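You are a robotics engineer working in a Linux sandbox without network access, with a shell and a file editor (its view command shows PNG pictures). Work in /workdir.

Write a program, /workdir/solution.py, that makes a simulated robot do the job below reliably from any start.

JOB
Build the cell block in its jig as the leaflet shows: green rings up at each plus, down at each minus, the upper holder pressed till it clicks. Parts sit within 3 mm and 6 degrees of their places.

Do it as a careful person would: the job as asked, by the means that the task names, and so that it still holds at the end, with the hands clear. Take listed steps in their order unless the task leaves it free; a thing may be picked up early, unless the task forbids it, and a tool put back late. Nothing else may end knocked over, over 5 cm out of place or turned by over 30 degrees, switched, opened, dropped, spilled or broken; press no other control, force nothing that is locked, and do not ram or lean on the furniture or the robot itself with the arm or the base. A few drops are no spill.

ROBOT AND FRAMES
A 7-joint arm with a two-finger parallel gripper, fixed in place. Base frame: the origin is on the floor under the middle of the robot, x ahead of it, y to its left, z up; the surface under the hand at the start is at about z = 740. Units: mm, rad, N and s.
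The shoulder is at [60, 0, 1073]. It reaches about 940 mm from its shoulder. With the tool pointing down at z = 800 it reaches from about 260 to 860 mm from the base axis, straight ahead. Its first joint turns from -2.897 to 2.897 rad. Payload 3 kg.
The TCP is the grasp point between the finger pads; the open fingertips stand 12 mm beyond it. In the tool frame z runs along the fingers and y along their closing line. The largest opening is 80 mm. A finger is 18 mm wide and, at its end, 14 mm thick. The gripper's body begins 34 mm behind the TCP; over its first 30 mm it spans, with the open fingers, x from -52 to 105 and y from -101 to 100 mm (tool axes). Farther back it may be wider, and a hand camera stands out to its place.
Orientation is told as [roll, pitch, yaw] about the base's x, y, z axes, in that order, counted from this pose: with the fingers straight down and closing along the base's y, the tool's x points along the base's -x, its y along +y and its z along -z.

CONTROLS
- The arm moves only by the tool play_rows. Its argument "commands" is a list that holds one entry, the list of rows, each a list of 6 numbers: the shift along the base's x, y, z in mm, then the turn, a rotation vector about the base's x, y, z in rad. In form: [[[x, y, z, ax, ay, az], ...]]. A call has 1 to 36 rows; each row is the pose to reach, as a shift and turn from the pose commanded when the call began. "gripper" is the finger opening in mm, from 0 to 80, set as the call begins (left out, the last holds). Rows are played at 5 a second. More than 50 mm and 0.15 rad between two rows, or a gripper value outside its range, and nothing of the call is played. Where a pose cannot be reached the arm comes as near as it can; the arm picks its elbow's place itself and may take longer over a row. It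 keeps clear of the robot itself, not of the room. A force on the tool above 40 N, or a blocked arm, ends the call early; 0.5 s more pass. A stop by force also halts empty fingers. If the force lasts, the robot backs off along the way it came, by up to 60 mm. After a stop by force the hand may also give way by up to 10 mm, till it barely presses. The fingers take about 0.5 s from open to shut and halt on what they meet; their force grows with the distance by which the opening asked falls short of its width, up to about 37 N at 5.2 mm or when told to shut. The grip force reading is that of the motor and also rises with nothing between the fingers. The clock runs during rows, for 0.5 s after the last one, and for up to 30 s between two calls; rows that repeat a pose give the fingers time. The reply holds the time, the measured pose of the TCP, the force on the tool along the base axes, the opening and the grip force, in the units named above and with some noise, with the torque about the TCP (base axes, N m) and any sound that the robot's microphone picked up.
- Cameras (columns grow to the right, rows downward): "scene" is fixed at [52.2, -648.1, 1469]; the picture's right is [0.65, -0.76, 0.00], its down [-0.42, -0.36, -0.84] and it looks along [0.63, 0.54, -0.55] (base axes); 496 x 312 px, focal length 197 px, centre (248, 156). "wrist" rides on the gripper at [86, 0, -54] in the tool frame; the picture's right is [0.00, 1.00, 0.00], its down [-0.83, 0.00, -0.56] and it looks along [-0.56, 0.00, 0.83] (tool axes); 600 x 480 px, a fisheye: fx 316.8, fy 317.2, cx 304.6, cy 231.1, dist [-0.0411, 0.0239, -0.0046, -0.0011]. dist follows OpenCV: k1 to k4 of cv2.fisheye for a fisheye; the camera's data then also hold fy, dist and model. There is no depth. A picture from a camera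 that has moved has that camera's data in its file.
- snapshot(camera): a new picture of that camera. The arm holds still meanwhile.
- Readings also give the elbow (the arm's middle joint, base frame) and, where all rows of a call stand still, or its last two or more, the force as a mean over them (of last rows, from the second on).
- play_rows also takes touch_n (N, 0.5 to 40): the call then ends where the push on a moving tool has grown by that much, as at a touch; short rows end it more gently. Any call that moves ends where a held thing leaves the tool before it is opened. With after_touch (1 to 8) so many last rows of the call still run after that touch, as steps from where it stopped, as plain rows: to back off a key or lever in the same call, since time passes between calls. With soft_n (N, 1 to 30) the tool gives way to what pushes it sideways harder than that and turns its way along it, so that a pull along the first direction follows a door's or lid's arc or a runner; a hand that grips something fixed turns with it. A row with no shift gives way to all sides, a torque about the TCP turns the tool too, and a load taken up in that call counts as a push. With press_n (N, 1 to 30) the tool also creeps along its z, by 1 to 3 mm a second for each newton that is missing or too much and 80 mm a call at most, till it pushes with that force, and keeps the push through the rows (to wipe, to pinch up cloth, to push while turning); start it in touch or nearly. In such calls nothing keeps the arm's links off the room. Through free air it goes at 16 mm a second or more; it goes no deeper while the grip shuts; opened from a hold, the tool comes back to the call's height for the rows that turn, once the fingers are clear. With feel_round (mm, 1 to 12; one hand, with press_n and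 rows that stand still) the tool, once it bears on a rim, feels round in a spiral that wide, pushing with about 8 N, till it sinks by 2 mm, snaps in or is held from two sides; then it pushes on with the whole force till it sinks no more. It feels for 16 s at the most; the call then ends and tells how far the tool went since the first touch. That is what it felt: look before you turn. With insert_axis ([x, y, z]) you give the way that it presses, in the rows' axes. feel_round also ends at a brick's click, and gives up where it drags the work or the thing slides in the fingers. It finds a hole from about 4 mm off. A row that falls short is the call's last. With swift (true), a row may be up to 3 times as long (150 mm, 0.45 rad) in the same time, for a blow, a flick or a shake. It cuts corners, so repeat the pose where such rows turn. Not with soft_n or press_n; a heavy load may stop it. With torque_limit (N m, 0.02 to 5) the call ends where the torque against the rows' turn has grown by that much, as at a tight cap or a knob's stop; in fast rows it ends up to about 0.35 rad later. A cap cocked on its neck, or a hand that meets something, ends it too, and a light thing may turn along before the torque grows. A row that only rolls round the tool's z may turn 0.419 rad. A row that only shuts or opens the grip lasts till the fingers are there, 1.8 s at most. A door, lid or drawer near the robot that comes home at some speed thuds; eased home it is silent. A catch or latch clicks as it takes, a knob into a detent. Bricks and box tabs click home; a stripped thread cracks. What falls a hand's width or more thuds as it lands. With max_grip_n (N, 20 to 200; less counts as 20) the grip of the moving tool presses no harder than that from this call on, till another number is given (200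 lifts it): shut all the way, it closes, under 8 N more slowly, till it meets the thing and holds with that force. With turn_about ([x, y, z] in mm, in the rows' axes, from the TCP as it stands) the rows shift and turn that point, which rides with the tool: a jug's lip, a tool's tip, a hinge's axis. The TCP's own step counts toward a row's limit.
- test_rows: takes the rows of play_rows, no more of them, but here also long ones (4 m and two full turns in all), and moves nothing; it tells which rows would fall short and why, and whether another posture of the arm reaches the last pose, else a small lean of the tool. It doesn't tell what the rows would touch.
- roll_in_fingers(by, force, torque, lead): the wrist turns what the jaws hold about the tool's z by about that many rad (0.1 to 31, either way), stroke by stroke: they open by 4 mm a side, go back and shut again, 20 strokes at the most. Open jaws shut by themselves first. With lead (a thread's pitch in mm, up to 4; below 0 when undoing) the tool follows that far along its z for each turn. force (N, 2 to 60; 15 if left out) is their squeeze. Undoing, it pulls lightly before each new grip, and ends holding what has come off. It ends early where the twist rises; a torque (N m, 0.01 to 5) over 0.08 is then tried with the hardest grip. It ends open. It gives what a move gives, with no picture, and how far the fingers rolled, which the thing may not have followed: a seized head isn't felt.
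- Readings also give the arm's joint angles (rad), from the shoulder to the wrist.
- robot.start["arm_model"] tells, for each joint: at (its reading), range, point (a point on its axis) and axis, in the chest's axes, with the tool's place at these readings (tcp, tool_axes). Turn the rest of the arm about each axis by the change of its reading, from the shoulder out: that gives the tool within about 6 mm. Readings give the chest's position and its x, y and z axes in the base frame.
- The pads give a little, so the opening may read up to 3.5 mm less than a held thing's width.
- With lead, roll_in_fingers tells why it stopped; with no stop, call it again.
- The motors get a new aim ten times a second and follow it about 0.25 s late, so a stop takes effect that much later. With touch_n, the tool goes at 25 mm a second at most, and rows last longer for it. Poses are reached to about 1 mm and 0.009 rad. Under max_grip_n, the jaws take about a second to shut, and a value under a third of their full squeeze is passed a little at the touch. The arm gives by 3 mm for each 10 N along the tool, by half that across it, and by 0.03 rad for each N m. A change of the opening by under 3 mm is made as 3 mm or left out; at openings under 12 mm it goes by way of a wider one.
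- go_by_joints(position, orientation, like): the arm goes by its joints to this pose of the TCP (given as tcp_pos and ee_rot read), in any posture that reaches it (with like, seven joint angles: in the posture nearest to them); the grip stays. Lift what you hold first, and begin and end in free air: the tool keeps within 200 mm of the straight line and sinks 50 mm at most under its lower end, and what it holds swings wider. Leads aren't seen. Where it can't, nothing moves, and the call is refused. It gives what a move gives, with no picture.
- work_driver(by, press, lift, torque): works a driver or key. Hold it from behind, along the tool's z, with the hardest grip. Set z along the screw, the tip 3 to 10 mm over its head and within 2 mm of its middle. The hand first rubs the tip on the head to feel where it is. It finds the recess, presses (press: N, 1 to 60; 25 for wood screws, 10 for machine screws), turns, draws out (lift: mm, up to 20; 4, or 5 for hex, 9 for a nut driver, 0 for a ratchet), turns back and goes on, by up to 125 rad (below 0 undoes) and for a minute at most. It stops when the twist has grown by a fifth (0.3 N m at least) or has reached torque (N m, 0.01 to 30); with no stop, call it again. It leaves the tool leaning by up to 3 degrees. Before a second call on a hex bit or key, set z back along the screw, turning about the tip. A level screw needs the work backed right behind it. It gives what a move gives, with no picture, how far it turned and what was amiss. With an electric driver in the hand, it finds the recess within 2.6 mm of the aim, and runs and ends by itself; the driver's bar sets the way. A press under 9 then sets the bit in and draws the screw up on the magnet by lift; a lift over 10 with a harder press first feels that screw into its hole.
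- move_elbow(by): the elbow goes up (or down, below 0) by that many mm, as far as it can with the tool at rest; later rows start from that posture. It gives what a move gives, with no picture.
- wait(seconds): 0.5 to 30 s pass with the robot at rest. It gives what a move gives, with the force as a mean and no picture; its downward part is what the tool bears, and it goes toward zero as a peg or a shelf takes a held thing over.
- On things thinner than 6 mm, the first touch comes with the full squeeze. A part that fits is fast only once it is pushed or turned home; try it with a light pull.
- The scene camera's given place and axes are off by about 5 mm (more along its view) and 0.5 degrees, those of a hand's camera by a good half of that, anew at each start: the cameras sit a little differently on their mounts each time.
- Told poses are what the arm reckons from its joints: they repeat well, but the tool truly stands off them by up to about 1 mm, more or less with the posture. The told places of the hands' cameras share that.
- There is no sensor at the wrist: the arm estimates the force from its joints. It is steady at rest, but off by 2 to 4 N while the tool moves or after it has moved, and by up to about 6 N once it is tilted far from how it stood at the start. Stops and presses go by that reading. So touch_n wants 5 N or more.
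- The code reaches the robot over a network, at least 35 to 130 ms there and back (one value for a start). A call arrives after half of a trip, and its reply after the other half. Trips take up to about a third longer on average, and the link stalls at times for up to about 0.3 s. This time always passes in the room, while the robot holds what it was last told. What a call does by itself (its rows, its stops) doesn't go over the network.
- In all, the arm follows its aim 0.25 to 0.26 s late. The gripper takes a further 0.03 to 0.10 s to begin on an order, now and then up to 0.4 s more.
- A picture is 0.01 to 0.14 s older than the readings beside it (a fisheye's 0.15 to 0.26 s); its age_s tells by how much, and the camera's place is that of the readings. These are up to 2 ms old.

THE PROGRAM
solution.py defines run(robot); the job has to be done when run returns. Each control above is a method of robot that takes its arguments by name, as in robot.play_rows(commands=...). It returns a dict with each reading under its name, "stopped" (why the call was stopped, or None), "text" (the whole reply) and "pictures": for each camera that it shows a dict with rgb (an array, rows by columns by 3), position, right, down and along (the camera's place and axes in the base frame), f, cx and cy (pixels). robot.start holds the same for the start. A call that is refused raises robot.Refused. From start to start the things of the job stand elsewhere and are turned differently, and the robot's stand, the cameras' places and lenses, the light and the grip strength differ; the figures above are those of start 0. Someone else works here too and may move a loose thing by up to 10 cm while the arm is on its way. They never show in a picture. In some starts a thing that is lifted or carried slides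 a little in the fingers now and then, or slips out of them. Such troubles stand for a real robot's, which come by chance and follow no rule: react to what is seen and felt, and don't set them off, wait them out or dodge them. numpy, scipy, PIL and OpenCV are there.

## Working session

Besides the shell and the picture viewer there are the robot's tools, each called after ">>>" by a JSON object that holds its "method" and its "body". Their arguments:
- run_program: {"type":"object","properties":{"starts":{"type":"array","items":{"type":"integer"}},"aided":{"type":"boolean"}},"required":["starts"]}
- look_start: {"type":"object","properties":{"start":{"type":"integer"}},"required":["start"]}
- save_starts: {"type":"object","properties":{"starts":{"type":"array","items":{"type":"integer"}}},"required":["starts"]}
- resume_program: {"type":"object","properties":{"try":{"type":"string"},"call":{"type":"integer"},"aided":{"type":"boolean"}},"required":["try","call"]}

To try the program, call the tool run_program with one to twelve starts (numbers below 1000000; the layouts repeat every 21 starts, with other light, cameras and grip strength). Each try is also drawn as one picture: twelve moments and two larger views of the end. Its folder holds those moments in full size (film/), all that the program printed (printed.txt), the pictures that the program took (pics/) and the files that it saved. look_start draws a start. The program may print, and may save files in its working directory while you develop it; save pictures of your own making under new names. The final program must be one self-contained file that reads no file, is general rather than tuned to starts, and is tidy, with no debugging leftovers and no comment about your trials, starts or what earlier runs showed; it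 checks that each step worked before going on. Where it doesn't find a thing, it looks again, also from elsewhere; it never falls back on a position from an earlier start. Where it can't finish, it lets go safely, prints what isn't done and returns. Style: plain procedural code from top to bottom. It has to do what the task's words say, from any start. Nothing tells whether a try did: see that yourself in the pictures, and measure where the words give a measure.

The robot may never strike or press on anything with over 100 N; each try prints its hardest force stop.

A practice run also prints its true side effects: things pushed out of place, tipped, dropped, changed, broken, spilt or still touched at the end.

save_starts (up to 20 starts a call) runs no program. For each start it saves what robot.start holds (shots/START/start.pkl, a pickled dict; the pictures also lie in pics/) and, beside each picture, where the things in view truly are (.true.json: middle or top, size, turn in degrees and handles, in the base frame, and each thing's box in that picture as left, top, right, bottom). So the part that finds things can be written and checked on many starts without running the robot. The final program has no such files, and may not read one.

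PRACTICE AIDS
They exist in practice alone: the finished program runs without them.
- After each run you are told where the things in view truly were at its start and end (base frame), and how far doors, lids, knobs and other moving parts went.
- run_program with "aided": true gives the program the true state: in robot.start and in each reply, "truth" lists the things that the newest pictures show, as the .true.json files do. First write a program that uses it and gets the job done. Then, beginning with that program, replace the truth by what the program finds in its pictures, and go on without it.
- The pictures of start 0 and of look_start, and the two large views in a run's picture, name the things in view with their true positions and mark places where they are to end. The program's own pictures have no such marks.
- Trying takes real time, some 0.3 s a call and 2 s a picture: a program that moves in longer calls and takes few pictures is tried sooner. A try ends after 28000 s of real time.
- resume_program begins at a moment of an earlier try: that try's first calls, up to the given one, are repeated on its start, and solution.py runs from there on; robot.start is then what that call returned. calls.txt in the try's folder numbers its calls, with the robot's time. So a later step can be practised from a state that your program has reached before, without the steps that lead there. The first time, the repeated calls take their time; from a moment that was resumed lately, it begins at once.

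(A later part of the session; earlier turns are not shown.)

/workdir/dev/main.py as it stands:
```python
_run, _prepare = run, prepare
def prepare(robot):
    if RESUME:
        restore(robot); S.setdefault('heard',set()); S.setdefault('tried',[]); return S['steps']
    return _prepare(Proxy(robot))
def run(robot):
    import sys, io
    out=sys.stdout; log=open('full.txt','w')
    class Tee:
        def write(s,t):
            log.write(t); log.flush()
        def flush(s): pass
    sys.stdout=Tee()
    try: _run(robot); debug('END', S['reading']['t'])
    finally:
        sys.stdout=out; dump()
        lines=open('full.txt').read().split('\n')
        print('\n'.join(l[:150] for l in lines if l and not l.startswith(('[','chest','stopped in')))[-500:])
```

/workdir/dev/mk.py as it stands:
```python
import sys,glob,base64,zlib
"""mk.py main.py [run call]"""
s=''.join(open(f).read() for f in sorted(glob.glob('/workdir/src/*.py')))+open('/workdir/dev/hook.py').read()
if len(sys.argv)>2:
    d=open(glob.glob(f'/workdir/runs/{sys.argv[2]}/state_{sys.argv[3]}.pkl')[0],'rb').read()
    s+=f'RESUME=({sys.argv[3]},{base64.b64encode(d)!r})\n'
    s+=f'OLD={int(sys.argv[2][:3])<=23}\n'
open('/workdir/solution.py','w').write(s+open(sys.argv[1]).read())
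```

```bash
cd /workdir && (timeout 560 python dev/plan.py 0 0 1 0 > /tmp/p0.txt 2>&1 & timeout 560 python dev/plan.py 0 0 1 1 > /tmp/p1.txt 2>&1; wait); cat /tmp/p0.txt /tmp/p1.txt
```

```text
0 ok 15 s []
2 ok 15 s []
4 ok 17 s []
6 ok 15 s []
8 ok 18 s ['land plate']
10 ok 16 s []
12 ok 16 s []
14 ok 18 s []
16 ok 21 s ['land plate', 'land plate']
18 ok 19 s ['land upper holder', 'land plate']
1 ok 26 s ['land cell']
3 ok 16 s ['land upper holder', 'land plate']
5 ok 15 s []
7 ok 14 s []
9 ok 17 s []
11 ok 17 s []
13 ok 21 s ['land cell', 'land cell']
15 ok 20 s ['land upper holder']
17 ok 15 s []
19 ok 15 s []
```

```bash
cd /workdir && python dev/mk.py dev/main.py && python -c "import ast;ast.parse(open('solution.py').read())"
```

```text
(no output)
```

>>> {"method": "run_program", "body": {"starts": [75,76,77,78,79,80,81,82,84,85,86,87]}}

```text
start 75: the program ran to its end; ended at 1594 s after 706 calls; force stops 0; side effects: none; picture: runs/045_start75/film.png
truly, at the start (base frame, mm): black lower holder middle [744.0, 199.0, 776.0], turned 136.0 degrees; green sensing board middle [671.0, 534.0, 781.0], turned -30.0 degrees; banded cell middle [873.0, -192.0, 775.0], turned 40.0 degrees; banded cell middle [681.0, -211.0, 781.0], turned -31.0 degrees; banded cell middle [724.0, -260.0, 781.0], turned 110.0 degrees; banded cell middle [678.0, -256.0, 781.0], turned 63.0 degrees; banded cell middle [762.0, -88.0, 775.0], turned 153.0 degrees; banded cell middle [500.0, 363.0, 775.0], turned -57.0 degrees; banded cell middle [685.0, -165.0, 781.0], turned -125.0 degrees; banded cell middle [729.0, 338.0, 781.0], turned -177.0 degrees; banded cell middle [736.0, 384.0, 781.0], turned 89.0 degrees; banded cell middle [559.0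, 443.0, 775.0], turned 1.0 degrees; banded cell middle [690.0, 391.0, 781.0], turned 42.0 degrees; banded cell middle [743.0, 429.0, 781.0], turned -5.0 degrees; tabbed nickel plate middle [547.0, -186.0, 750.0], turned 179.0 degrees; tabbed nickel plate middle [809.0, -295.0, 750.0], turned -23.0 degrees
truly, at the end (base frame, mm): black lower holder middle [596.0, 99.0, 786.0], turned 90.0 degrees; green sensing board middle [671.0, 534.0, 781.0], turned -30.0 degrees; banded cell middle [613.0, 161.0, 787.0], turned 176.0 degrees; banded cell middle [578.0, 112.0, 787.0], turned -47.0 degrees; banded cell middle [578.0, 136.0, 787.0], turned -148.0 degrees; banded cell middle [578.0, 87.0, 787.0], turned -177.0 degrees; banded cell middle [613.0, 63.0, 787.0], turned 168.0 degrees; banded cell middle [578.0, 62.0, 787.0], turned -102.0 degrees; banded cell middle [613.0, 87.0, 787.0], turned -150.0 degrees; banded cell middle [614.0, 111.0, 787.0], turned 102.0 degrees; banded cell middle [578.0, 161.0, 787.0], turned -44.0 degrees; banded cell middle [613.0, 38.0, 787.0], turned 71.0 degrees; banded cell middle [613.0, 136.0, 787.0], turned 22.0 degrees; tabbed nickel plate middle [547.0, -186.0, 750.0], turned 179.0 degrees; tabbed nickel plate middle [809.0, -295.0, 750.0], turned -23.0 degrees; tabbed nickel plate middle [541.0, -350.0, 750.0], turned -96.0 degrees
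ell was found
minus cell in the near row, column 6: no cell was found
minus cell in the near row, column 6: no cell was found
minus cell in the near row, column 6: no cell was found
minus cell in the near row, column 6: no cell was found
minus cell in the near row, column 6: no cell was found
minus cell in the near row, column 6: no cell was found
Stopped: gave up on the minus cell in the near row, column 6. Not done: minus cell in the near row, column 6; board; upper holder; nickel plate 1; nic

start 76: the program ran to its end; ended at 1178 s after 627 calls; force stops 0; side effects: none; picture: runs/045_start76/film.png
truly, at the start (base frame, mm): black lower holder middle [753.0, 192.0, 776.0], turned 137.0 degrees; green sensing board middle [582.0, 568.0, 781.0], turned -15.0 degrees; banded cell middle [833.0, -191.0, 775.0], turned 150.0 degrees; banded cell middle [669.0, -203.0, 781.0], turned -24.0 degrees; banded cell middle [717.0, -247.0, 781.0], turned 117.0 degrees; banded cell middle [671.0, -249.0, 781.0], turned 70.0 degrees; banded cell middle [763.0, -141.0, 775.0], turned -11.0 degrees; banded cell middle [637.0, 318.0, 775.0], turned 84.0 degrees; banded cell middle [667.0, -157.0, 781.0], turned -118.0 degrees; banded cell middle [738.0, 332.0, 781.0], turned -170.0 degrees; banded cell middle [811.0, 392.0, 775.0], turned 56.0 degrees; banded cell middle [655.0, 474.0, 750.0], turned 47.0 degrees; banded cell middle [694.0, 380.0, 781.0], turned 49.0 degrees; banded cell middle [742.0, 424.0, 781.0], turned 2.0 degrees; tabbed nickel plate middle [813.0, 22.0, 750.0], turned -73.0 degrees; tabbed nickel plate middle [575.0, -274.0, 750.0], turned 110.0 degrees
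truly, at the end (base frame, mm): black lower holder middle [595.0, 101.0, 786.0], turned 90.0 degrees; banded cell middle [578.0, 113.0, 787.0], turned -54.0 degrees; banded cell middle [578.0, 137.0, 787.0], turned -140.0 degrees; banded cell middle [577.0, 88.0, 787.0], turned 100.0 degrees; banded cell middle [578.0, 162.0, 787.0], turned 55.0 degrees; banded cell middle [578.0, 39.0, 787.0], turned -10.0 degrees; banded cell middle [578.0, 64.0, 787.0], turned -67.0 degrees; banded cell middle [613.0, 39.0, 787.0], turned 78.0 degrees; tabbed nickel plate middle [596.0, 51.0, 835.0], turned 90.0 degrees; tabbed nickel plate middle [596.0, 150.0, 835.0], turned -90.0 degrees; tabbed nickel plate middle [595.0, 100.0, 835.0], turned 90.0 degrees; blue upper holder middle [596.0, 101.0, 821.0], turned 90.0 degrees; yellow cell caddy middle [692.0, -202.0, 752.0], turned -87.0 degrees; leaflet middle [977.0, 38.0, 873.0], turned -85.0 degrees; yellow cell caddy middle [717.0, 379.0, 752.0], turned -92.0 degrees
plus cell in the near row, column 5: the arm stopped: out of reach
minus cell in the far row, column 4: the cell slipped out of the fingers
The cell block is built.

start 77: the program ran to its end; ended at 1217 s after 644 calls; force stops 0; side effects: none; picture: runs/045_start77/film.png
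truly, at the start (base frame, mm): black lower holder middle [746.0, 259.0, 776.0], turned -86.0 degrees; green sensing board middle [701.0, 580.0, 781.0], turned 8.0 degrees; banded cell middle [786.0, -21.0, 775.0], turned 172.0 degrees; banded cell middle [517.0, -157.0, 775.0], turned 164.0 degrees; banded cell middle [732.0, -194.0, 781.0], turned 119.0 degrees; banded cell middle [686.0, -198.0, 781.0], turned 72.0 degrees; banded cell middle [787.0, 27.0, 775.0], turned -71.0 degrees; banded cell middle [626.0, 326.0, 775.0], turned -38.0 degrees; banded cell middle [678.0, -107.0, 781.0], turned -116.0 degrees; banded cell middle [745.0, 392.0, 781.0], turned 177.0 degrees; banded cell middle [757.0, 436.0, 781.0], turned 83.0 degrees; banded cell middle [575.0, 372.0, 775.0], turned 25.0 degrees; banded cell middle [713.0, 448.0, 781.0], turned 36.0 degrees; banded cell middle [769.0, 480.0, 781.0], turned -11.0 degrees; tabbed nickel plate middle [458.0, 45.0, 750.0], turned 43.0 degrees; tabbed nickel plate middle [479.0, -365.0, 750.0], turned 32.0 degrees
truly, at the end (base frame, mm): black lower holder middle [595.0, 151.0, 786.0], turned -90.0 degrees; banded cell middle [577.0, 89.0, 787.0], turned -11.0 degrees; banded cell middle [613.0, 89.0, 787.0], turned -157.0 degrees; tabbed nickel plate middle [596.0, 151.0, 835.0], turned 90.0 degrees; tabbed nickel plate middle [596.0, 200.0, 835.0], turned -90.0 degrees; tabbed nickel plate middle [596.0, 102.0, 835.0], turned -90.0 degrees; blue upper holder middle [596.0, 151.0, 821.0], turned -90.0 degrees; yellow cell caddy middle [705.0, -150.0, 752.0], turned -85.0 degrees; leaflet middle [964.0, 167.0, 873.0], turned -87.0 degrees; yellow cell caddy middle [735.0, 442.0, 752.0], turned -105.0 degrees
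minus cell in the near row, column 2: the cell slipped out of the fingers
nickel plate 1: the plate slipped out of the fingers
nickel plate 1: the plate slipped out of the fingers
nickel plate 3: a plate was the wrong way up and has been tipped over
The cell block is built.

start 78: the program ran to its end; ended at 981 s after 515 calls; force stops 0; side effects: none; picture: runs/045_start78/film.png
truly, at the start (base frame, mm): black lower holder middle [727.0, -335.0, 776.0], turned 87.0 degrees; green sensing board middle [852.0, 22.0, 781.0], turned -76.0 degrees; banded cell middle [496.0, -630.0, 775.0], turned -149.0 degrees; banded cell middle [292.0, -501.0, 775.0], turned 42.0 degrees; banded cell middle [421.0, -604.0, 781.0], turned 71.0 degrees; banded cell middle [387.0, -573.0, 781.0], turned 24.0 degrees; banded cell middle [574.0, -507.0, 775.0], turned -107.0 degrees; banded cell middle [688.0, -184.0, 775.0], turned -79.0 degrees; banded cell middle [449.0, -506.0, 781.0], turned -164.0 degrees; banded cell middle [837.0, -259.0, 781.0], turned 147.0 degrees; banded cell middle [752.0, -57.0, 775.0], turned -156.0 degrees; banded cell middle [838.0, -193.0, 781.0], turned 6.0 degrees; banded cell middle [903.0, -194.0, 781.0], turned -41.0 degrees; tabbed nickel plate middle [372.0, -399.0, 750.0], turned 20.0 degrees; tabbed nickel plate middle [230.0, -579.0, 750.0], turned -36.0 degrees; tabbed nickel plate middle [222.0, -695.0, 750.0], turned -33.0 degrees
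truly, at the end (base frame, mm): black lower holder middle [562.0, -280.0, 786.0], turned 45.0 degrees; green sensing board middle [561.0, -280.0, 785.0], turned -135.0 degrees; banded cell middle [523.0, -293.0, 787.0], turned 102.0 degrees; banded cell middle [576.0, -241.0, 787.0], turned 117.0 degrees; banded cell middle [541.0, -276.0, 787.0], turned 69.0 degrees; banded cell middle [558.0, -259.0, 787.0], turned -109.0 degrees; banded cell middle [506.0, -311.0, 787.0], turned 121.0 degrees; banded cell middle [593.0, -224.0, 787.0], turned 158.0 degrees; banded cell middle [530.0, -336.0, 787.0], turned 18.0 degrees; tabbed nickel plate middle [527.0, -314.0, 835.0], turned 45.0 degrees; tabbed nickel plate middle [561.0, -280.0, 835.0], turned 45.0 degrees; tabbed nickel plate middle [597.0, -246.0, 835.0], turned 45.0 degrees; blue upper holder middle [562.0, -280.0, 821.0], turned 45.0 degrees; yellow cell caddy middle [435.0, -555.0, 752.0], turned -133.0 degrees; leaflet middle [837.0, -511.0, 873.0], turned -132.0 degrees; yellow cell caddy middle [854.0, -210.0, 752.0], turned -135.0 degrees
plus cell in the near row, column 5: the cell slipped out of the fingers
minus cell in the far row, column 6: the cell slipped out of the fingers
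The cell block is built.

start 79: the program ran to its end; ended at 1419 s after 749 calls; force stops 0; side effects: none; picture: runs/045_start79/film.png
truly, at the start (base frame, mm): black lower holder middle [729.0, 205.0, 776.0], turned 70.0 degrees; green sensing board middle [719.0, 525.0, 781.0], turned 3.0 degrees; banded cell middle [846.0, -150.0, 775.0], turned -70.0 degrees; banded cell middle [540.0, -213.0, 775.0], turned 101.0 degrees; banded cell middle [711.0, -264.0, 781.0], turned 116.0 degrees; banded cell middle [665.0, -266.0, 781.0], turned 69.0 degrees; banded cell middle [779.0, -136.0, 775.0], turned 82.0 degrees; banded cell middle [623.0, 267.0, 775.0], turned 136.0 degrees; banded cell middle [662.0, -174.0, 781.0], turned -119.0 degrees; banded cell middle [739.0, 339.0, 781.0], turned -160.0 degrees; banded cell middle [807.0, 439.0, 775.0], turned 57.0 degrees; banded cell middle [553.0, 378.0, 775.0], turned -70.0 degrees; banded cell middle [688.0, 379.0, 781.0], turned 59.0 degrees; banded cell middle [727.0, 430.0, 781.0], turned 12.0 degrees; tabbed nickel plate middle [651.0, -400.0, 750.0], turned -165.0 degrees; tabbed nickel plate middle [912.0, -197.0, 750.0], turned 85.0 degrees
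truly, at the end (base frame, mm): black lower holder middle [595.0, 99.0, 786.0], turned 90.0 degrees; banded cell middle [578.0, 63.0, 788.0], turned 131.0 degrees; banded cell middle [613.0, 62.0, 788.0], turned 112.0 degrees; banded cell middle [578.0, 38.0, 788.0], turned -14.0 degrees; banded cell middle [613.0, 38.0, 788.0], turned 87.0 degrees; tabbed nickel plate middle [597.0, 148.0, 835.0], turned -90.0 degrees; tabbed nickel plate middle [597.0, 99.0, 835.0], turned 90.0 degrees; tabbed nickel plate middle [953.0, -324.0, 750.0], turned 82.0 degrees; blue upper holder middle [596.0, 99.0, 821.0], turned 90.0 degrees; yellow cell caddy middle [711.0, 382.0, 752.0], turned -82.0 degrees; leaflet middle [966.0, 150.0, 873.0], turned -93.0 degrees; yellow cell caddy middle [686.0, -219.0, 752.0], turned -88.0 degrees
is out of reach
nickel plate 3: the plate is out of reach
nickel plate 3: the plate is out of reach
nickel plate 3: the plate is out of reach
nickel plate 3: the plate is out of reach
nickel plate 3: the plate is out of reach
nickel plate 3: the plate is out of reach
nickel plate 3: the plate is out of reach
nickel plate 3: the plate is out of reach
nickel plate 3: the plate is out of reach
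nickel plate 3: the plate is out of reach
Stopped: gave up on the nickel plate 3. Not done: nickel plate 3

start 80: the program ran to its end; ended at 1303 s after 656 calls; force stops 0; side effects: none; picture: runs/045_start80/film.png
truly, at the start (base frame, mm): black lower holder middle [737.0, 318.0, 776.0], turned 138.0 degrees; green sensing board middle [666.0, 610.0, 781.0], turned -17.0 degrees; banded cell middle [869.0, -61.0, 775.0], turned 69.0 degrees; banded cell middle [658.0, -69.0, 781.0], turned -5.0 degrees; banded cell middle [718.0, -95.0, 781.0], turned 136.0 degrees; banded cell middle [675.0, -112.0, 781.0], turned 89.0 degrees; banded cell middle [739.0, 66.0, 775.0], turned -172.0 degrees; banded cell middle [465.0, 353.0, 775.0], turned -129.0 degrees; banded cell middle [641.0, -26.0, 781.0], turned -99.0 degrees; banded cell middle [754.0, 434.0, 781.0], turned -166.0 degrees; banded cell middle [752.0, 479.0, 781.0], turned 100.0 degrees; banded cell middle [486.0, 405.0, 775.0], turned -20.0 degrees; banded cell middle [706.0, 478.0, 781.0], turned 53.0 degrees; banded cell middle [750.0, 525.0, 781.0], turned 6.0 degrees; tabbed nickel plate middle [678.0, -353.0, 750.0], turned -19.0 degrees; tabbed nickel plate middle [828.0, 71.0, 750.0], turned -120.0 degrees
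truly, at the end (base frame, mm): black lower holder middle [595.0, 200.0, 786.0], turned 90.0 degrees; banded cell middle [577.0, 138.0, 787.0], turned -12.0 degrees; banded cell middle [613.0, 138.0, 787.0], turned 79.0 degrees; tabbed nickel plate middle [595.0, 200.0, 835.0], turned 90.0 degrees; tabbed nickel plate middle [595.0, 249.0, 835.0], turned -90.0 degrees; tabbed nickel plate middle [596.0, 151.0, 835.0], turned -89.0 degrees; blue upper holder middle [595.0, 200.0, 821.0], turned -90.0 degrees; yellow cell caddy middle [680.0, -61.0, 752.0], turned -68.0 degrees; yellow cell caddy middle [729.0, 479.0, 752.0], turned -88.0 degrees; leaflet middle [998.0, 290.0, 873.0], turned -87.0 degrees
board: the board slipped out of the fingers
board: the board could not be gripped and has been dragged into the open
board: the board slipped out of the fingers
board: the board slipped out of the fingers
The cell block is built.

start 81: the program ran to its end; ended at 1412 s after 723 calls; force stops 0; side effects: none; picture: runs/045_start81/film.png
truly, at the start (base frame, mm): black lower holder middle [772.0, 252.0, 776.0], turned -145.0 degrees; green sensing board middle [670.0, 610.0, 781.0], turned 8.0 degrees; banded cell middle [732.0, -118.0, 781.0], turned 19.0 degrees; banded cell middle [537.0, -177.0, 775.0], turned 124.0 degrees; banded cell middle [731.0, -164.0, 781.0], turned 113.0 degrees; banded cell middle [685.0, -164.0, 781.0], turned 66.0 degrees; banded cell middle [874.0, -103.0, 775.0], turned 67.0 degrees; banded cell middle [695.0, 375.0, 781.0], turned 150.0 degrees; banded cell middle [686.0, -72.0, 781.0], turned -122.0 degrees; banded cell middle [741.0, 379.0, 781.0], turned -163.0 degrees; banded cell middle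 [828.0, 405.0, 775.0], turned 63.0 degrees; banded cell middle [600.0, 525.0, 775.0], turned 160.0 degrees; banded cell middle [691.0, 420.0, 781.0], turned 56.0 degrees; banded cell middle [733.0, 470.0, 781.0], turned 9.0 degrees; tabbed nickel plate middle [813.0, -37.0, 750.0], turned 94.0 degrees; tabbed nickel plate middle [606.0, -379.0, 750.0], turned 68.0 degrees
truly, at the end (base frame, mm): black lower holder middle [595.0, 150.0, 786.0], turned 90.0 degrees; banded cell middle [578.0, 212.0, 788.0], turned 5.0 degrees; banded cell middle [578.0, 163.0, 788.0], turned 139.0 degrees; banded cell middle [613.0, 89.0, 788.0], turned -169.0 degrees; banded cell middle [578.0, 187.0, 788.0], turned 97.0 degrees; banded cell middle [577.0, 138.0, 788.0], turned -34.0 degrees; banded cell middle [577.0, 89.0, 788.0], turned -154.0 degrees; banded cell middle [577.0, 114.0, 788.0], turned -177.0 degrees; tabbed nickel plate middle [595.0, 101.0, 835.0], turned 90.0 degrees; tabbed nickel plate middle [596.0, 199.0, 835.0], turned 90.0 degrees; tabbed nickel plate middle [596.0, 150.0, 835.0], turned -90.0 degrees; blue upper holder middle [596.0, 150.0, 821.0], turned -90.0 degrees; yellow cell caddy middle [708.0, -118.0, 752.0], turned -91.0 degrees; yellow cell caddy middle [714.0, 423.0, 752.0], turned -85.0 degrees; leaflet middle [989.0, 172.0, 873.0], turned -95.0 degrees
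plus cell in the far row, column 1: the cell is not in the fingers as it should be
plus cell in the near row, column 3: the cell slipped out of the fingers
minus cell in the far row, column 4: the cell slipped out of the fingers
minus cell in the far row, column 4: the cell slipped out of the fingers
nickel plate 2: the plate slipped out of the fingers
The cell block is built.

start 82: the program ran to its end; ended at 1104 s after 617 calls; force stops 0; side effects: none; picture: runs/045_start82/film.png
truly, at the start (base frame, mm): black lower holder middle [749.0, 208.0, 776.0], turned -77.0 degrees; green sensing board middle [708.0, 545.0, 781.0], turned -13.0 degrees; banded cell middle [865.0, -184.0, 775.0], turned 21.0 degrees; banded cell middle [664.0, -212.0, 781.0], turned -20.0 degrees; banded cell middle [716.0, -252.0, 781.0], turned 121.0 degrees; banded cell middle [670.0, -258.0, 781.0], turned 74.0 degrees; banded cell middle [704.0, -161.0, 781.0], turned -67.0 degrees; banded cell middle [509.0, 179.0, 775.0], turned 52.0 degrees; banded cell middle [658.0, -167.0, 781.0], turned -114.0 degrees; banded cell middle [720.0, 356.0, 781.0], turned -167.0 degrees; banded cell middle [814.0, 341.0, 775.0], turned 172.0 degrees; banded cell middle [591.0, 372.0, 775.0], turned 121.0 degrees; banded cell middle [673.0, 401.0, 781.0], turned 52.0 degrees; banded cell middle [718.0, 448.0, 781.0], turned 5.0 degrees; tabbed nickel plate middle [859.0, -75.0, 750.0], turned -1.0 degrees; tabbed nickel plate middle [620.0, -409.0, 750.0], turned -38.0 degrees
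truly, at the end (base frame, mm): black lower holder middle [594.0, 100.0, 786.0], turned -90.0 degrees; banded cell middle [577.0, 38.0, 787.0], turned -13.0 degrees; banded cell middle [612.0, 38.0, 787.0], turned 81.0 degrees; tabbed nickel plate middle [594.0, 100.0, 835.0], turned 90.0 degrees; tabbed nickel plate middle [594.0, 148.0, 835.0], turned 90.0 degrees; tabbed nickel plate middle [594.0, 51.0, 835.0], turned 90.0 degrees; blue upper holder middle [594.0, 100.0, 821.0], turned -90.0 degrees; yellow cell caddy middle [687.0, -209.0, 752.0], turned -83.0 degrees; leaflet middle [994.0, 201.0, 873.0], turned -77.0 degrees; yellow cell caddy middle [696.0, 401.0, 752.0], turned -89.0 degrees
nickel plate 1: the plate would not go in
nickel plate 1: the plate is not where it was
The cell block is built.

start 84: the program ran to its end; ended at 1327 s after 697 calls; force stops 0; side effects: none; picture: runs/045_start84/film.png
truly, at the start (base frame, mm): black lower holder middle [749.0, 282.0, 776.0], turned 16.0 degrees; green sensing board middle [703.0, 608.0, 781.0], turned -15.0 degrees; banded cell middle [726.0, -148.0, 781.0], turned 20.0 degrees; banded cell middle [644.0, -8.0, 775.0], turned 143.0 degrees; banded cell middle [726.0, -194.0, 781.0], turned 114.0 degrees; banded cell middle [680.0, -194.0, 781.0], turned 67.0 degrees; banded cell middle [833.0, 10.0, 775.0], turned -86.0 degrees; banded cell middle [572.0, 315.0, 775.0], turned -113.0 degrees; banded cell middle [680.0, -102.0, 781.0], turned -121.0 degrees; banded cell middle [789.0, 387.0, 781.0], turned -152.0 degrees; banded cell middle [776.0, 431.0, 781.0], turned 114.0 degrees; banded cell middle [654.0, 520.0, 775.0], turned -4.0 degrees; banded cell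 middle [732.0, 418.0, 781.0], turned 67.0 degrees; banded cell middle [763.0, 475.0, 781.0], turned 20.0 degrees; tabbed nickel plate middle [602.0, -401.0, 750.0], turned -99.0 degrees; tabbed nickel plate middle [547.0, -166.0, 750.0], turned 130.0 degrees
truly, at the end (base frame, mm): black lower holder middle [596.0, 149.0, 786.0], turned -90.0 degrees; banded cell middle [578.0, 211.0, 787.0], turned 6.0 degrees; banded cell middle [578.0, 112.0, 787.0], turned 143.0 degrees; banded cell middle [578.0, 186.0, 787.0], turned 163.0 degrees; banded cell middle [578.0, 137.0, 787.0], turned 172.0 degrees; banded cell middle [578.0, 161.0, 787.0], turned -141.0 degrees; banded cell middle [578.0, 88.0, 787.0], turned -13.0 degrees; banded cell middle [613.0, 88.0, 787.0], turned 100.0 degrees; tabbed nickel plate middle [596.0, 198.0, 835.0], turned -90.0 degrees; tabbed nickel plate middle [596.0, 100.0, 835.0], turned -90.0 degrees; tabbed nickel plate middle [596.0, 149.0, 835.0], turned 90.0 degrees; blue upper holder middle [596.0, 149.0, 821.0], turned 90.0 degrees; yellow cell caddy middle [703.0, -148.0, 752.0], turned -90.0 degrees; leaflet middle [996.0, 148.0, 873.0], turned -100.0 degrees; yellow cell caddy middle [754.0, 425.0, 752.0], turned -74.0 degrees
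minus cell in the near row, column 2: the cell slipped out of the fingers
board: the board slipped out of the fingers
board: the board slipped out of the fingers
upper holder: the arm stopped: stopped in row 6: the force on the tool changed by as much as was asked; the commanded pose now lies on the row's line,
The cell block is built.

start 85: the program ran to its end; ended at 872 s after 456 calls; force stops 0; side effects: none; picture: runs/045_start85/film.png
truly, at the start (base frame, mm): black lower holder middle [731.0, 200.0, 776.0], turned -85.0 degrees; green sensing board middle [556.0, 574.0, 781.0], turned 15.0 degrees; banded cell middle [931.0, -108.0, 775.0], turned 36.0 degrees; banded cell middle [722.0, -215.0, 781.0], turned -13.0 degrees; banded cell middle [778.0, -249.0, 781.0], turned 128.0 degrees; banded cell middle [733.0, -260.0, 781.0], turned 81.0 degrees; banded cell middle [802.0, -103.0, 775.0], turned 37.0 degrees; banded cell middle [582.0, 285.0, 775.0], turned 17.0 degrees; banded cell middle [712.0, -170.0, 781.0], turned -107.0 degrees; banded cell middle [725.0, 333.0, 781.0], turned -166.0 degrees; banded cell middle [698.0, 485.0, 775.0], turned 104.0 degrees; banded cell middle [502.0, 427.0, 775.0], turned -50.0 degrees; banded cell middle [677.0, 377.0, 781.0], turned 53.0 degrees; banded cell middle [721.0, 425.0, 781.0], turned 6.0 degrees; tabbed nickel plate middle [472.0, -247.0, 750.0], turned 132.0 degrees; tabbed nickel plate middle [540.0, -350.0, 750.0], turned 101.0 degrees
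truly, at the end (base frame, mm): black lower holder middle [595.0, 99.0, 786.0], turned -90.0 degrees; banded cell middle [578.0, 62.0, 787.0], turned -26.0 degrees; banded cell middle [578.0, 87.0, 787.0], turned 125.0 degrees; banded cell middle [578.0, 38.0, 788.0], turned -3.0 degrees; banded cell middle [613.0, 38.0, 788.0], turned -139.0 degrees; tabbed nickel plate middle [597.0, 51.0, 835.0], turned -90.0 degrees; tabbed nickel plate middle [595.0, 149.0, 835.0], turned -89.0 degrees; tabbed nickel plate middle [596.0, 100.0, 835.0], turned -90.0 degrees; blue upper holder middle [596.0, 99.0, 821.0], turned -90.0 degrees; leaflet middle [944.0, 162.0, 873.0], turned -102.0 degrees; yellow cell caddy middle [745.0, -210.0, 752.0], turned -76.0 degrees; yellow cell caddy middle [700.0, 378.0, 752.0], turned -88.0 degrees
The cell block is built.

start 86: the program ran to its end; ended at 1040 s after 563 calls; force stops 0; side effects: none; picture: runs/045_start86/film.png
truly, at the start (base frame, mm): black lower holder middle [742.0, 299.0, 776.0], turned -94.0 degrees; green sensing board middle [705.0, 633.0, 781.0], turned -20.0 degrees; banded cell middle [843.0, -115.0, 775.0], turned 11.0 degrees; banded cell middle [687.0, -78.0, 781.0], turned -46.0 degrees; banded cell middle [716.0, -136.0, 781.0], turned 95.0 degrees; banded cell middle [672.0, -122.0, 781.0], turned 48.0 degrees; banded cell middle [835.0, -4.0, 775.0], turned -128.0 degrees; banded cell middle [614.0, 395.0, 775.0], turned -128.0 degrees; banded cell middle [702.0, -35.0, 781.0], turned -140.0 degrees; banded cell middle [723.0, 440.0, 781.0], turned 165.0 degrees; banded cell middle [744.0, 482.0, 781.0], turned 71.0 degrees; banded cell middle [524.0, 450.0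, 775.0], turned 76.0 degrees; banded cell middle [703.0, 502.0, 781.0], turned 24.0 degrees; banded cell middle [764.0, 523.0, 781.0], turned -23.0 degrees; tabbed nickel plate middle [506.0, -279.0, 750.0], turned 73.0 degrees; tabbed nickel plate middle [504.0, -140.0, 750.0], turned -86.0 degrees
truly, at the end (base frame, mm): black lower holder middle [595.0, 199.0, 786.0], turned -90.0 degrees; banded cell middle [578.0, 162.0, 787.0], turned -46.0 degrees; banded cell middle [578.0, 236.0, 787.0], turned 125.0 degrees; banded cell middle [578.0, 138.0, 787.0], turned 153.0 degrees; banded cell middle [578.0, 261.0, 787.0], turned -162.0 degrees; banded cell middle [578.0, 187.0, 787.0], turned -52.0 degrees; banded cell middle [613.0, 138.0, 787.0], turned -169.0 degrees; banded cell middle [578.0, 211.0, 787.0], turned 31.0 degrees; tabbed nickel plate middle [596.0, 150.0, 835.0], turned -90.0 degrees; tabbed nickel plate middle [596.0, 199.0, 835.0], turned -90.0 degrees; tabbed nickel plate middle [596.0, 248.0, 835.0], turned -90.0 degrees; blue upper holder middle [596.0, 199.0, 821.0], turned 90.0 degrees; yellow cell caddy middle [709.0, -86.0, 752.0], turned -109.0 degrees; yellow cell caddy middle [723.0, 492.0, 752.0], turned -117.0 degrees; leaflet middle [1008.0, 194.0, 873.0], turned -95.0 degrees
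nickel plate 2: the plate slipped out of the fingers
nickel plate 3: a plate was the wrong way up and has been tipped over
The cell block is built.

start 87: the program ran to its end; ended at 1154 s after 627 calls; force stops 0; side effects: none; picture: runs/045_start87/film.png
truly, at the start (base frame, mm): black lower holder middle [786.0, 199.0, 776.0], turned 131.0 degrees; green sensing board middle [599.0, 552.0, 781.0], turned 5.0 degrees; banded cell middle [909.0, -185.0, 775.0], turned 98.0 degrees; banded cell middle [706.0, -186.0, 781.0], turned -22.0 degrees; banded cell middle [756.0, -228.0, 781.0], turned 119.0 degrees; banded cell middle [710.0, -232.0, 781.0], turned 72.0 degrees; banded cell middle [879.0, -138.0, 775.0], turned -72.0 degrees; banded cell middle [584.0, 270.0, 775.0], turned 74.0 degrees; banded cell middle [702.0, -140.0, 781.0], turned -116.0 degrees; banded cell middle [737.0, 326.0, 781.0], turned -173.0 degrees; banded cell middle [741.0, 372.0, 781.0], turned 93.0 degrees; banded cell middle [551.0, 360.0, 775.0], turned 63.0 degrees; banded cell middle [695.0, 376.0, 781.0], turned 46.0 degrees; banded cell middle [744.0, 418.0, 781.0], turned -1.0 degrees; tabbed nickel plate middle [721.0, -325.0, 750.0], turned 66.0 degrees; tabbed nickel plate middle [580.0, -240.0, 750.0], turned -25.0 degrees
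truly, at the end (base frame, mm): black lower holder middle [645.0, 101.0, 786.0], turned 90.0 degrees; banded cell middle [628.0, 39.0, 787.0], turned -11.0 degrees; banded cell middle [663.0, 39.0, 787.0], turned 76.0 degrees; tabbed nickel plate middle [646.0, 149.0, 835.0], turned 90.0 degrees; tabbed nickel plate middle [646.0, 101.0, 835.0], turned 90.0 degrees; tabbed nickel plate middle [645.0, 52.0, 835.0], turned 90.0 degrees; blue upper holder middle [646.0, 101.0, 821.0], turned -90.0 degrees; yellow cell caddy middle [729.0, -184.0, 752.0], turned -85.0 degrees; yellow cell caddy middle [718.0, 374.0, 752.0], turned -95.0 degrees
upper holder: the upper holder is not where it was
nickel plate 3: the plate would not go in
The cell block is built.
```

```bash
cd /workdir && grep -n -v -E "\] (locate|grip|base|settled|down|placed|CHECKPOINT|straight) " runs/045_start75/full.txt | cut -c1-200 | head -90
```

```text
2:[12 p5] marks [1. 0. 1. 0. 1. 0.]
5:[32 p14] STEP lower holder
6:[32 p14] PART lower holder [744.43 197.04 740.55] [46.33  0.    0.  ] [-80.    0.   74.5]
9:lower holder: the lower holder is not where it was
11:[57 p25] STEP lower holder
12:[57 p25] PART lower holder [745.67 137.02 741.  ] [45.86  0.    0.  ] [-80.    0.   74.5]
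16:[68 p27] pick lower holder [-0.3   0.04 -0.05  0.11  0.29 -0.02] width 4.6 29.2
23:[82 p29] STEP plus cell in the far row, column 1
24:[82 p29] PART cell [ 872.69 -193.83  775.52] [ -0.   0. -14.] [ 0.  0. 27.]
28:[90 p31] pick cell [ 0.19 -0.11 -0.19 -0.17  0.13 -0.22] width 20.9 29.2
35:[105 p33] STEP plus cell in the far row, column 3
36:[105 p33] PART cell [736.81 381.66 781.69] [30.  0.  0.] [ 0.  0. 27.]
40:[113 p35] pick cell [ 0.16 -0.08 -0.32  0.29  0.11 -0.08] width 20.7 29.0
47:[127 p37] STEP plus cell in the far row, column 5
48:[127 p37] PART cell [762.21 -89.56 775.64] [30.  0.  0.] [-0. -0. 27.]
52:[134 p39] pick cell [-0.15  0.26  0.24 -0.    0.17  0.09] width 20.7 28.8
59:[148 p41] STEP plus cell in the near row, column 1
60:[148 p41] PART cell [559.79 441.9  775.73] [75.  0.  0.] [ 0. -0. 27.]
64:[155 p43] pick cell [-0.03  0.57  0.19 -0.17 -0.29 -0.  ] width 20.9 29.2
71:[169 p45] STEP plus cell in the near row, column 3
72:[169 p45] PART cell [ 681.31 -211.72  781.13] [45.  0.  0.] [-0. -0. 27.]
76:[180 p47] pick cell [-0.31  0.26 -0.41  0.4   0.29  0.19] width 20.7 29.0
83:[194 p49] STEP plus cell in the near row, column 5
84:[194 p49] PART cell [500.52 361.68 776.38] [75.  0.  0.] [-0. -0. 27.]
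88:[202 p51] pick cell [ 0.26  0.45 -0.32  0.11 -0.   -0.17] width 20.9 29.3
95:[216 p53] STEP minus cell in the far row, column 2
96:[216 p53] PART cell [744.02 427.14 783.01] [60.    6.06 -3.5 ] [ -0.   0. -27.]
100:[223 p55] pick cell [-0.27  0.05  0.09 -0.08  0.12  0.3 ] width 20.9 29.0
107:[233 p57] STEP minus cell in the far row, column 4
108:[233 p57] PART cell [729.68 336.27 782.06] [60.  0. -0.] [  0.  -0. -27.]
112:[243 p59] pick cell [ 0.01 -0.24  0.2  -0.11  0.   -0.22] width 20.7 29.3
119:[255 p61] STEP minus cell in the far row, column 6
120:[255 p61] PART cell [691.46 388.98 782.19] [60.  0. -0.] [  0.  -0. -27.]
124:[262 p63] pick cell [-0.29  0.68 -0.89  0.23  0.11 -0.39] width 20.9 29.0
131:[273 p65] STEP minus cell in the near row, column 2
132:[273 p65] PART cell [ 723.86 -260.88  782.14] [15.  0. -0.] [  0.    0.  -38.5]
136:[281 p67] pick cell [ 0.16 -0.09  0.24  0.   -0.11  0.1 ] width 20.0 29.3
143:[295 p69] STEP minus cell in the near row, column 4
144:[295 p69] PART cell [ 677.85 -257.91  783.  ] [-0.  0.  0.] [ -0.    0.  -38.5]
148:[302 p71] pick cell [ 0.31 -0.31 -0.34 -0.17  0.   -0.23] width 20.0 28.6
159:[325 p74] STEP minus cell in the near row, column 6
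160:[325 p74] PART cell [ 684.53 -165.92  782.23] [15.  0. -0.] [ -0.    0.  -38.5]
164:[332 p76] pick cell [-0.37  0.37  0.12  0.11  0.11 -0.3 ] width 19.8 28.7
165:[334 p76] >> stopped in row 19: the held thing left the tool; the command {'heard': 'thud'} [594.5, 6.4, 920.0]
166:minus cell in the near row, column 6: the cell slipped out of the fingers
167:[361 p88] stray [950.28  92.39 765.  ] cell [926.62 97.38 790.04 yaw -5.69 tilt 2.79 56.02] [0.22, 0.35, 0.24, 0.22, 0.33, 0.35]
169:[367 p91] stray [578.91  36.14 795.31] cell [576.81 72.87 811.45 yaw 101.74 tilt -56.60 5.03] [0.08, 0.17, 0.06, 0.07, 0.15, 0.05]
170:[367 p91] stray [595.63  98.71 833.61] cell [592.71 106.48 835.20 yaw -160.88 tilt 35.76 -39.97] [0.11, 0.15, 0.1, 0.18, 0.13, 0.16]
171:[367 p91] stray [595.86 158.71 833.61] cell [594.85 110.64 821.37 yaw -139.26 tilt -4.55 56.45] [0.13, 0.17, 0.14, 0.09, 0.15, 0.11]
172:[367 p91] stray [595.4   38.71 833.61] cell [589.66 108.76 824.96 yaw 157.49 tilt -30.84 42.28] [0.11, 0.23, 0.12, 0.19, 0.21, 0.11]
174:[367 p91] STEP minus cell in the near row, column 6
175:minus cell in the near row, column 6: no cell was found
177:[396 p103] stray [950.28  86.39 765.  ] cell [928.32 97.98 787.92 yaw 172.38 tilt 1.34 55.73] [0.27, 0.33, 0.24, 0.22, 0.35, 0.28]
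179:[402 p106] stray [578.91  36.14 795.31] cell [576.53 73.21 810.64 yaw -93.05 tilt -56.25 4.15] [0.06, 0.15, 0.0, 0.1, 0.14, 0.12]
180:[402 p106] stray [595.63  98.71 833.61] cell [597.46 105.53 826.10 yaw -155.28 tilt 35.31 -36.00] [0.15, 0.18, 0.12, 0.18, 0.22, 0.17]
181:[402 p106] stray [595.86 158.71 833.61] cell [596.76 104.68 825.29 yaw -84.77 tilt 38.68 -35.08] [0.15, 0.17, 0.1, 0.17, 0.2, 0.18]
182:[402 p106] stray [595.4   38.71 833.61] cell [590.08 108.86 825.92 yaw 130.22 tilt -31.95 41.94] [0.14, 0.19, 0.18, 0.16, 0.24, 0.08]
184:[402 p106] STEP minus cell in the near row, column 6
185:minus cell in the near row, column 6: no cell was found
186:[429 p118] stray [950.28  88.39 765.  ] cell [928.29 98.67 788.09 yaw -178.01 tilt -0.62 55.15] [0.3, 0.36, 0.27, 0.23, 0.33, 0.36]
188:[435 p121] stray [578.91  36.14 795.31] cell [576.52 70.64 814.31 yaw 77.47 tilt -54.68 6.53] [0.09, 0.16, 0.09, 0.14, 0.13, 0.06]
189:[435 p121] stray [595.63  98.71 833.61] cell [596.90 104.53 827.65 yaw 129.06 tilt 37.45 -35.55] [0.14, 0.17, 0.12, 0.2, 0.25, 0.16]
190:[435 p121] stray [595.86 158.71 833.61] cell [597.12 110.87 822.44 yaw 150.35 tilt -8.82 55.95] [0.12, 0.14, 0.11, 0.1, 0.13, 0.11]
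191:[435 p121] stray [595.4   38.71 833.61] cell [596.88 104.67 824.26 yaw -148.15 tilt 38.35 -35.96] [0.19, 0.18, 0.13, 0.2, 0.26, 0.17]
193:[435 p121] STEP minus cell in the near row, column 6
194:minus cell in the near row, column 6: no cell was found
195:[462 p133] stray [950.28  84.39 765.  ] cell [927.01 97.18 789.43 yaw -163.43 tilt 3.22 56.12] [0.3, 0.34, 0.26, 0.25, 0.34, 0.34]
197:[468 p136] stray [578.91  36.14 795.31] cell [592.26 99.55 817.12 yaw 94.63 tilt 46.87 -23.15] [0.09, 0.09, 0.09, 0.09, 0.07, 0.14]
198:[468 p136] stray [595.63  98.71 833.61] cell [607.78 94.80 810.10 yaw 155.49 tilt 30.55 -26.20] [0.17, 0.14, 0.06, 0.1, 0.11, 0.03]
199:[468 p136] stray [595.86 158.71 833.61] cell [597.47 111.99 820.67 yaw 13.65 tilt -12.18 54.85] [0.1, 0.15, 0.11, 0.09, 0.12, 0.09]
200:[468 p136] stray [595.4   38.71 833.61] cell [597.23 105.06 824.14 yaw -155.02 tilt 38.54 -35.82] [0.16, 0.18, 0.11, 0.19, 0.23, 0.17]
202:[468 p136] STEP minus cell in the near row, column 6
203:minus cell in the near row, column 6: no cell was found
204:[495 p148] stray [950.28  86.39 765.  ] cell [927.77 97.75 788.40 yaw -130.68 tilt 3.28 56.14] [0.35, 0.33, 0.24, 0.25, 0.34, 0.3]
206:[501 p151] stray [578.91  36.14 795.31] cell [574.36 80.05 806.24 yaw 45.03 tilt -51.10 14.60] [0.12, 0.1, 0.11, 0.12, 0.0, 0.1]
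207:[501 p151] stray [595.63  98.71 833.61] cell [591.51 111.90 817.15 yaw -154.20 tilt -24.75 51.23] [0.18, 0.25, 0.13, 0.19, 0.16, 0.0]
208:[501 p151] stray [595.86 158.71 833.61] cell [591.77 105.96 834.47 yaw 98.32 tilt 38.20 -38.53] [0.15, 0.2, 0.12, 0.18, 0.13, 0.15]
209:[501 p151] stray [595.4   38.71 833.61] cell [592.33 109.03 828.40 yaw 50.61 tilt 34.10 -41.03] [0.12, 0.19, 0.11, 0.14, 0.17, 0.13]
211:[501 p151] STEP minus cell in the near row, column 6
213:minus cell in the near row, column 6: no cell was found
214:[530 p163] stray [948.28  78.39 765.  ] cell [931.07 98.11 785.26 yaw -171.36 tilt 10.16 56.31] [0.3, 0.36, 0.24, 0.23, 0.35, 0.3]
216:[536 p166] stray [578.91  36.14 795.31] cell [576.72 72.67 812.21 yaw 111.61 tilt -56.66 5.36] [0.1, 0.14, 0.14, 0.09, 0.14, 0.1]
217:[536 p166] stray [595.63  98.71 833.61] cell [597.33 104.88 824.12 yaw 142.99 tilt 39.33 -33.95] [0.16, 0.18, 0.13, 0.24, 0.25, 0.15]
218:[536 p166] stray [595.86 158.71 833.61] cell [591.39 109.55 826.67 yaw -27.34 tilt -34.41 40.75] [0.12, 0.16, 0.11, 0.19, 0.18, 0.09]
219:[536 p166] stray [595.4   38.71 833.61] cell [590.03 109.51 824.81 yaw -175.87 tilt -31.97 41.12] [0.11, 0.19, 0.12, 0.24, 0.23, 0.08]
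221:[536 p166] STEP minus cell in the near row, column 6
222:minus cell in the near row, column 6: no cell was found
223:[563 p178] stray [950.28  82.39 765.  ] cell [926.92 97.78 789.76 yaw 159.68 tilt 4.30 56.28] [0.29, 0.34, 0.25, 0.23, 0.34, 0.33]
225:[569 p181] stray [578.91  36.14 795.31] cell [589.57 98.02 821.06 yaw 70.07 tilt 52.88 -21.35] [0.09, 0.26, 0.22, 0.09, 0.1, 0.11]
226:[569 p181] stray [595.63  98.71 833.61] cell [597.47 104.98 823.96 yaw -118.10 tilt 38.87 -34.99] [0.15, 0.16, 0.12, 0.21, 0.25, 0.17]
```

```bash
cd /workdir && awk '/STEP nickel plate 1/{f=1} f' runs/045_start79/full.txt | cut -c1-200 | head -90
```

```text
[411 p82] STEP nickel plate 1
[413 p83] base [ 0.02 -0.13  0.62  0.    0.    0.05] 0.99
[413 p83] PART plate [ 652.29 -398.22  740.29] [15.59  0.    0.  ] [-0.  0. 15.]
[415 p84] locate plate [-0.44 -0.34  0.06] 0.94
[417 p85] locate plate [ 0.07 -0.2  -0.23] 0.96
[417 p85] locate plate [-0.03  0.1   0.03] 0.93
[424 p85] pick plate [ 0.04 -0.54 -0.25  0.11  0.29 -0.06] width 0.7 33.6
[427 p86] grip [-0.03  0.24 -0.    0.11 -0.1   0.03] [1.0, 0.94, 0.88, 0.88, 0.88, -0.12, -0.12, 0.88, 0.88, 0.88, 0.88]
[427 p86] base [-0.   -0.05  0.5   0.    0.   -0.05] 1.0
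[429 p86] settled [-0.14 -0.07 -0.26  0.11 -0.1   0.09] [0.8, -0.4, -0.2]
[430 p86] down [-0.24 -0.18  0.04  0.11 -0.1   0.09] [0.5, -0.2, 2.4]
[434 p87] placed [0. 0. 0.] [0. 0. 0.] 0.0
[436 p88] base [0.04 0.07 0.88 0.   0.   0.02] 0.97
[442 p91] placed [0.36 0.31 0.19] [ 0.    0.   -0.05] 0.88
[442 p91] CHECKPOINT 
[442 p91] STEP nickel plate 2
[444 p92] base [ 0.02 -0.28  0.73  0.    0.    0.03] 0.99
[444 p92] nearer plate [ 913.1  -194.7   741.34] [174.98  -3.24 -36.86] [0. 0. 0.] [485.06 364.58 740.  ]
[446 p93] locate plate [ 0.19 -1.1  -0.44] 0.88
[448 p94] locate plate [0.07 0.06 0.69] 0.88
[448 p94] locate plate [-0.02 -0.05 -0.33] 0.88
[451 p94] pick plate [-0.06  0.4   0.26  0.18  0.18 -0.09] width 13.3 32.7
[457 p94] landed [ 0.01 -0.68 -0.7  -0.05  0.11 -0.09] [-0.3, -1.6, 3.6]
[459 p94] PART plate [485.06 364.58 740.  ] [-15.   0.   0.] [-0.  0. 15.]
[461 p95] locate plate [0.83 1.09 0.12] 0.88
[463 p96] locate plate [-0.02 -0.22  0.17] 0.94
[463 p96] locate plate [-0.03  0.08  0.06] 0.91
[466 p96] pick plate [-0.34 -0.25  0.45  0.11 -0.   -0.25] width 0.7 33.3
[469 p97] grip [-0.4   0.25  0.46 -0.02 -1.63 -0.15] [0.83, 0.94, 0.88, 0.88, -0.12, -0.12, -0.12, 0.88, 0.88, 0.88, 0.88]
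[469 p97] base [-0.3   0.08  0.23  0.    0.    0.01] 0.97
[475 p97] settled [-0.68  0.05  0.02 -0.13  0.37 -0.03] [-1.3, -0.3, 0.0]
[476 p97] down [-0.16 -0.15 -0.96 -0.02 -0.03  0.03] [-3.0, -0.5, 5.6]
[480 p98] placed [ 0.73  0.45 -0.12] [ 0.   0.  -0.1] 0.96
[480 p98] CHECKPOINT 
[480 p98] STEP nickel plate 3
[482 p98] straight [0.176, -0.197, 0.009, 2.433, 0.0, 0.904, -0.003] [ 0.11 -0.21  0.  ]
[484 p99] base [ 0.45  0.11  0.93  0.    0.   -0.02] 0.98
[484 p99] nearer plate [ 889.08 -291.62  740.78] [173.86  -3.96 -36.79] [0. 0. 0.] [485.2  364.42 740.  ]
[486 p100] locate plate [0. 0. 0.] 0.0
nickel plate 3: the plate is not where it was
[492 p100] straight [-0.407, -0.197, 0.037, 2.433, 0.012, 0.906, -0.012] [ 0.09 -0.27 -0.1 ]
[510 p109] CHECKPOINT stock
[510 p109] STEP nickel plate 3
[512 p110] base [-0.01 -0.11  0.76  0.    0.   -0.01] 1.0
nickel plate 3: the plate is out of reach
[533 p119] CHECKPOINT stock
[533 p119] STEP nickel plate 3
[535 p120] base [ 0.05  0.06  0.78  0.    0.   -0.01] 0.96
nickel plate 3: the plate is out of reach
[540 p120] straight [0.194, -0.199, 0.016, 2.436, 0.0, 0.901, 0.002] [0.06 0.58 0.1 ]
[558 p129] CHECKPOINT stock
[558 p129] STEP nickel plate 3
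[560 p130] base [-0.21 -0.02  0.7   0.    0.   -0.01] 0.98
nickel plate 3: the plate is out of reach
[581 p139] CHECKPOINT stock
[581 p139] STEP nickel plate 3
[583 p140] base [ 0.1  -0.01  0.87  0.    0.   -0.  ] 1.0
nickel plate 3: the plate is out of reach
[604 p149] CHECKPOINT stock
[604 p149] STEP nickel plate 3
[606 p150] base [-0.24  0.27  0.89  0.    0.    0.49] 0.99
nickel plate 3: the plate is out of reach
[627 p159] CHECKPOINT stock
[627 p159] STEP nickel plate 3
[629 p159] straight [0.731, -0.197, 0.047, 2.431, 0.014, 0.908, -0.007] [0.12 0.05 0.3 ]
[631 p160] base [ 0.08 -0.13  0.66  0.    0.   -0.49] 0.99
nickel plate 3: the plate is out of reach
[652 p169] CHECKPOINT stock
[652 p169] STEP nickel plate 3
[654 p170] base [ 0.   -0.16  0.84  0.    0.    0.04] 0.98
nickel plate 3: the plate is out of reach
[675 p179] CHECKPOINT stock
[675 p179] STEP nickel plate 3
[677 p180] base [ 0.11  0.13  0.66  0.    0.   -0.01] 0.98
nickel plate 3: the plate is out of reach
[698 p189] CHECKPOINT stock
[698 p189] STEP nickel plate 3
[700 p190] base [-0.05  0.08  0.76  0.    0.   -0.01] 0.99
nickel plate 3: the plate is out of reach
[721 p199] CHECKPOINT stock
[721 p199] STEP nickel plate 3
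[723 p200] base [-0.04 -0.1   0.94  0.    0.    0.01] 0.98
nickel plate 3: the plate is out of reach
[744 p209] CHECKPOINT stock
[744 p209] STEP nickel plate 3
[746 p210] base [ 0.29  0.16  0.68  0.    0.   -0.01] 0.97
nickel plate 3: the plate is out of reach
Stopped: gave up on the nickel plate 3. Not done: nickel plate 3
[749 p210] END 1418.8
```

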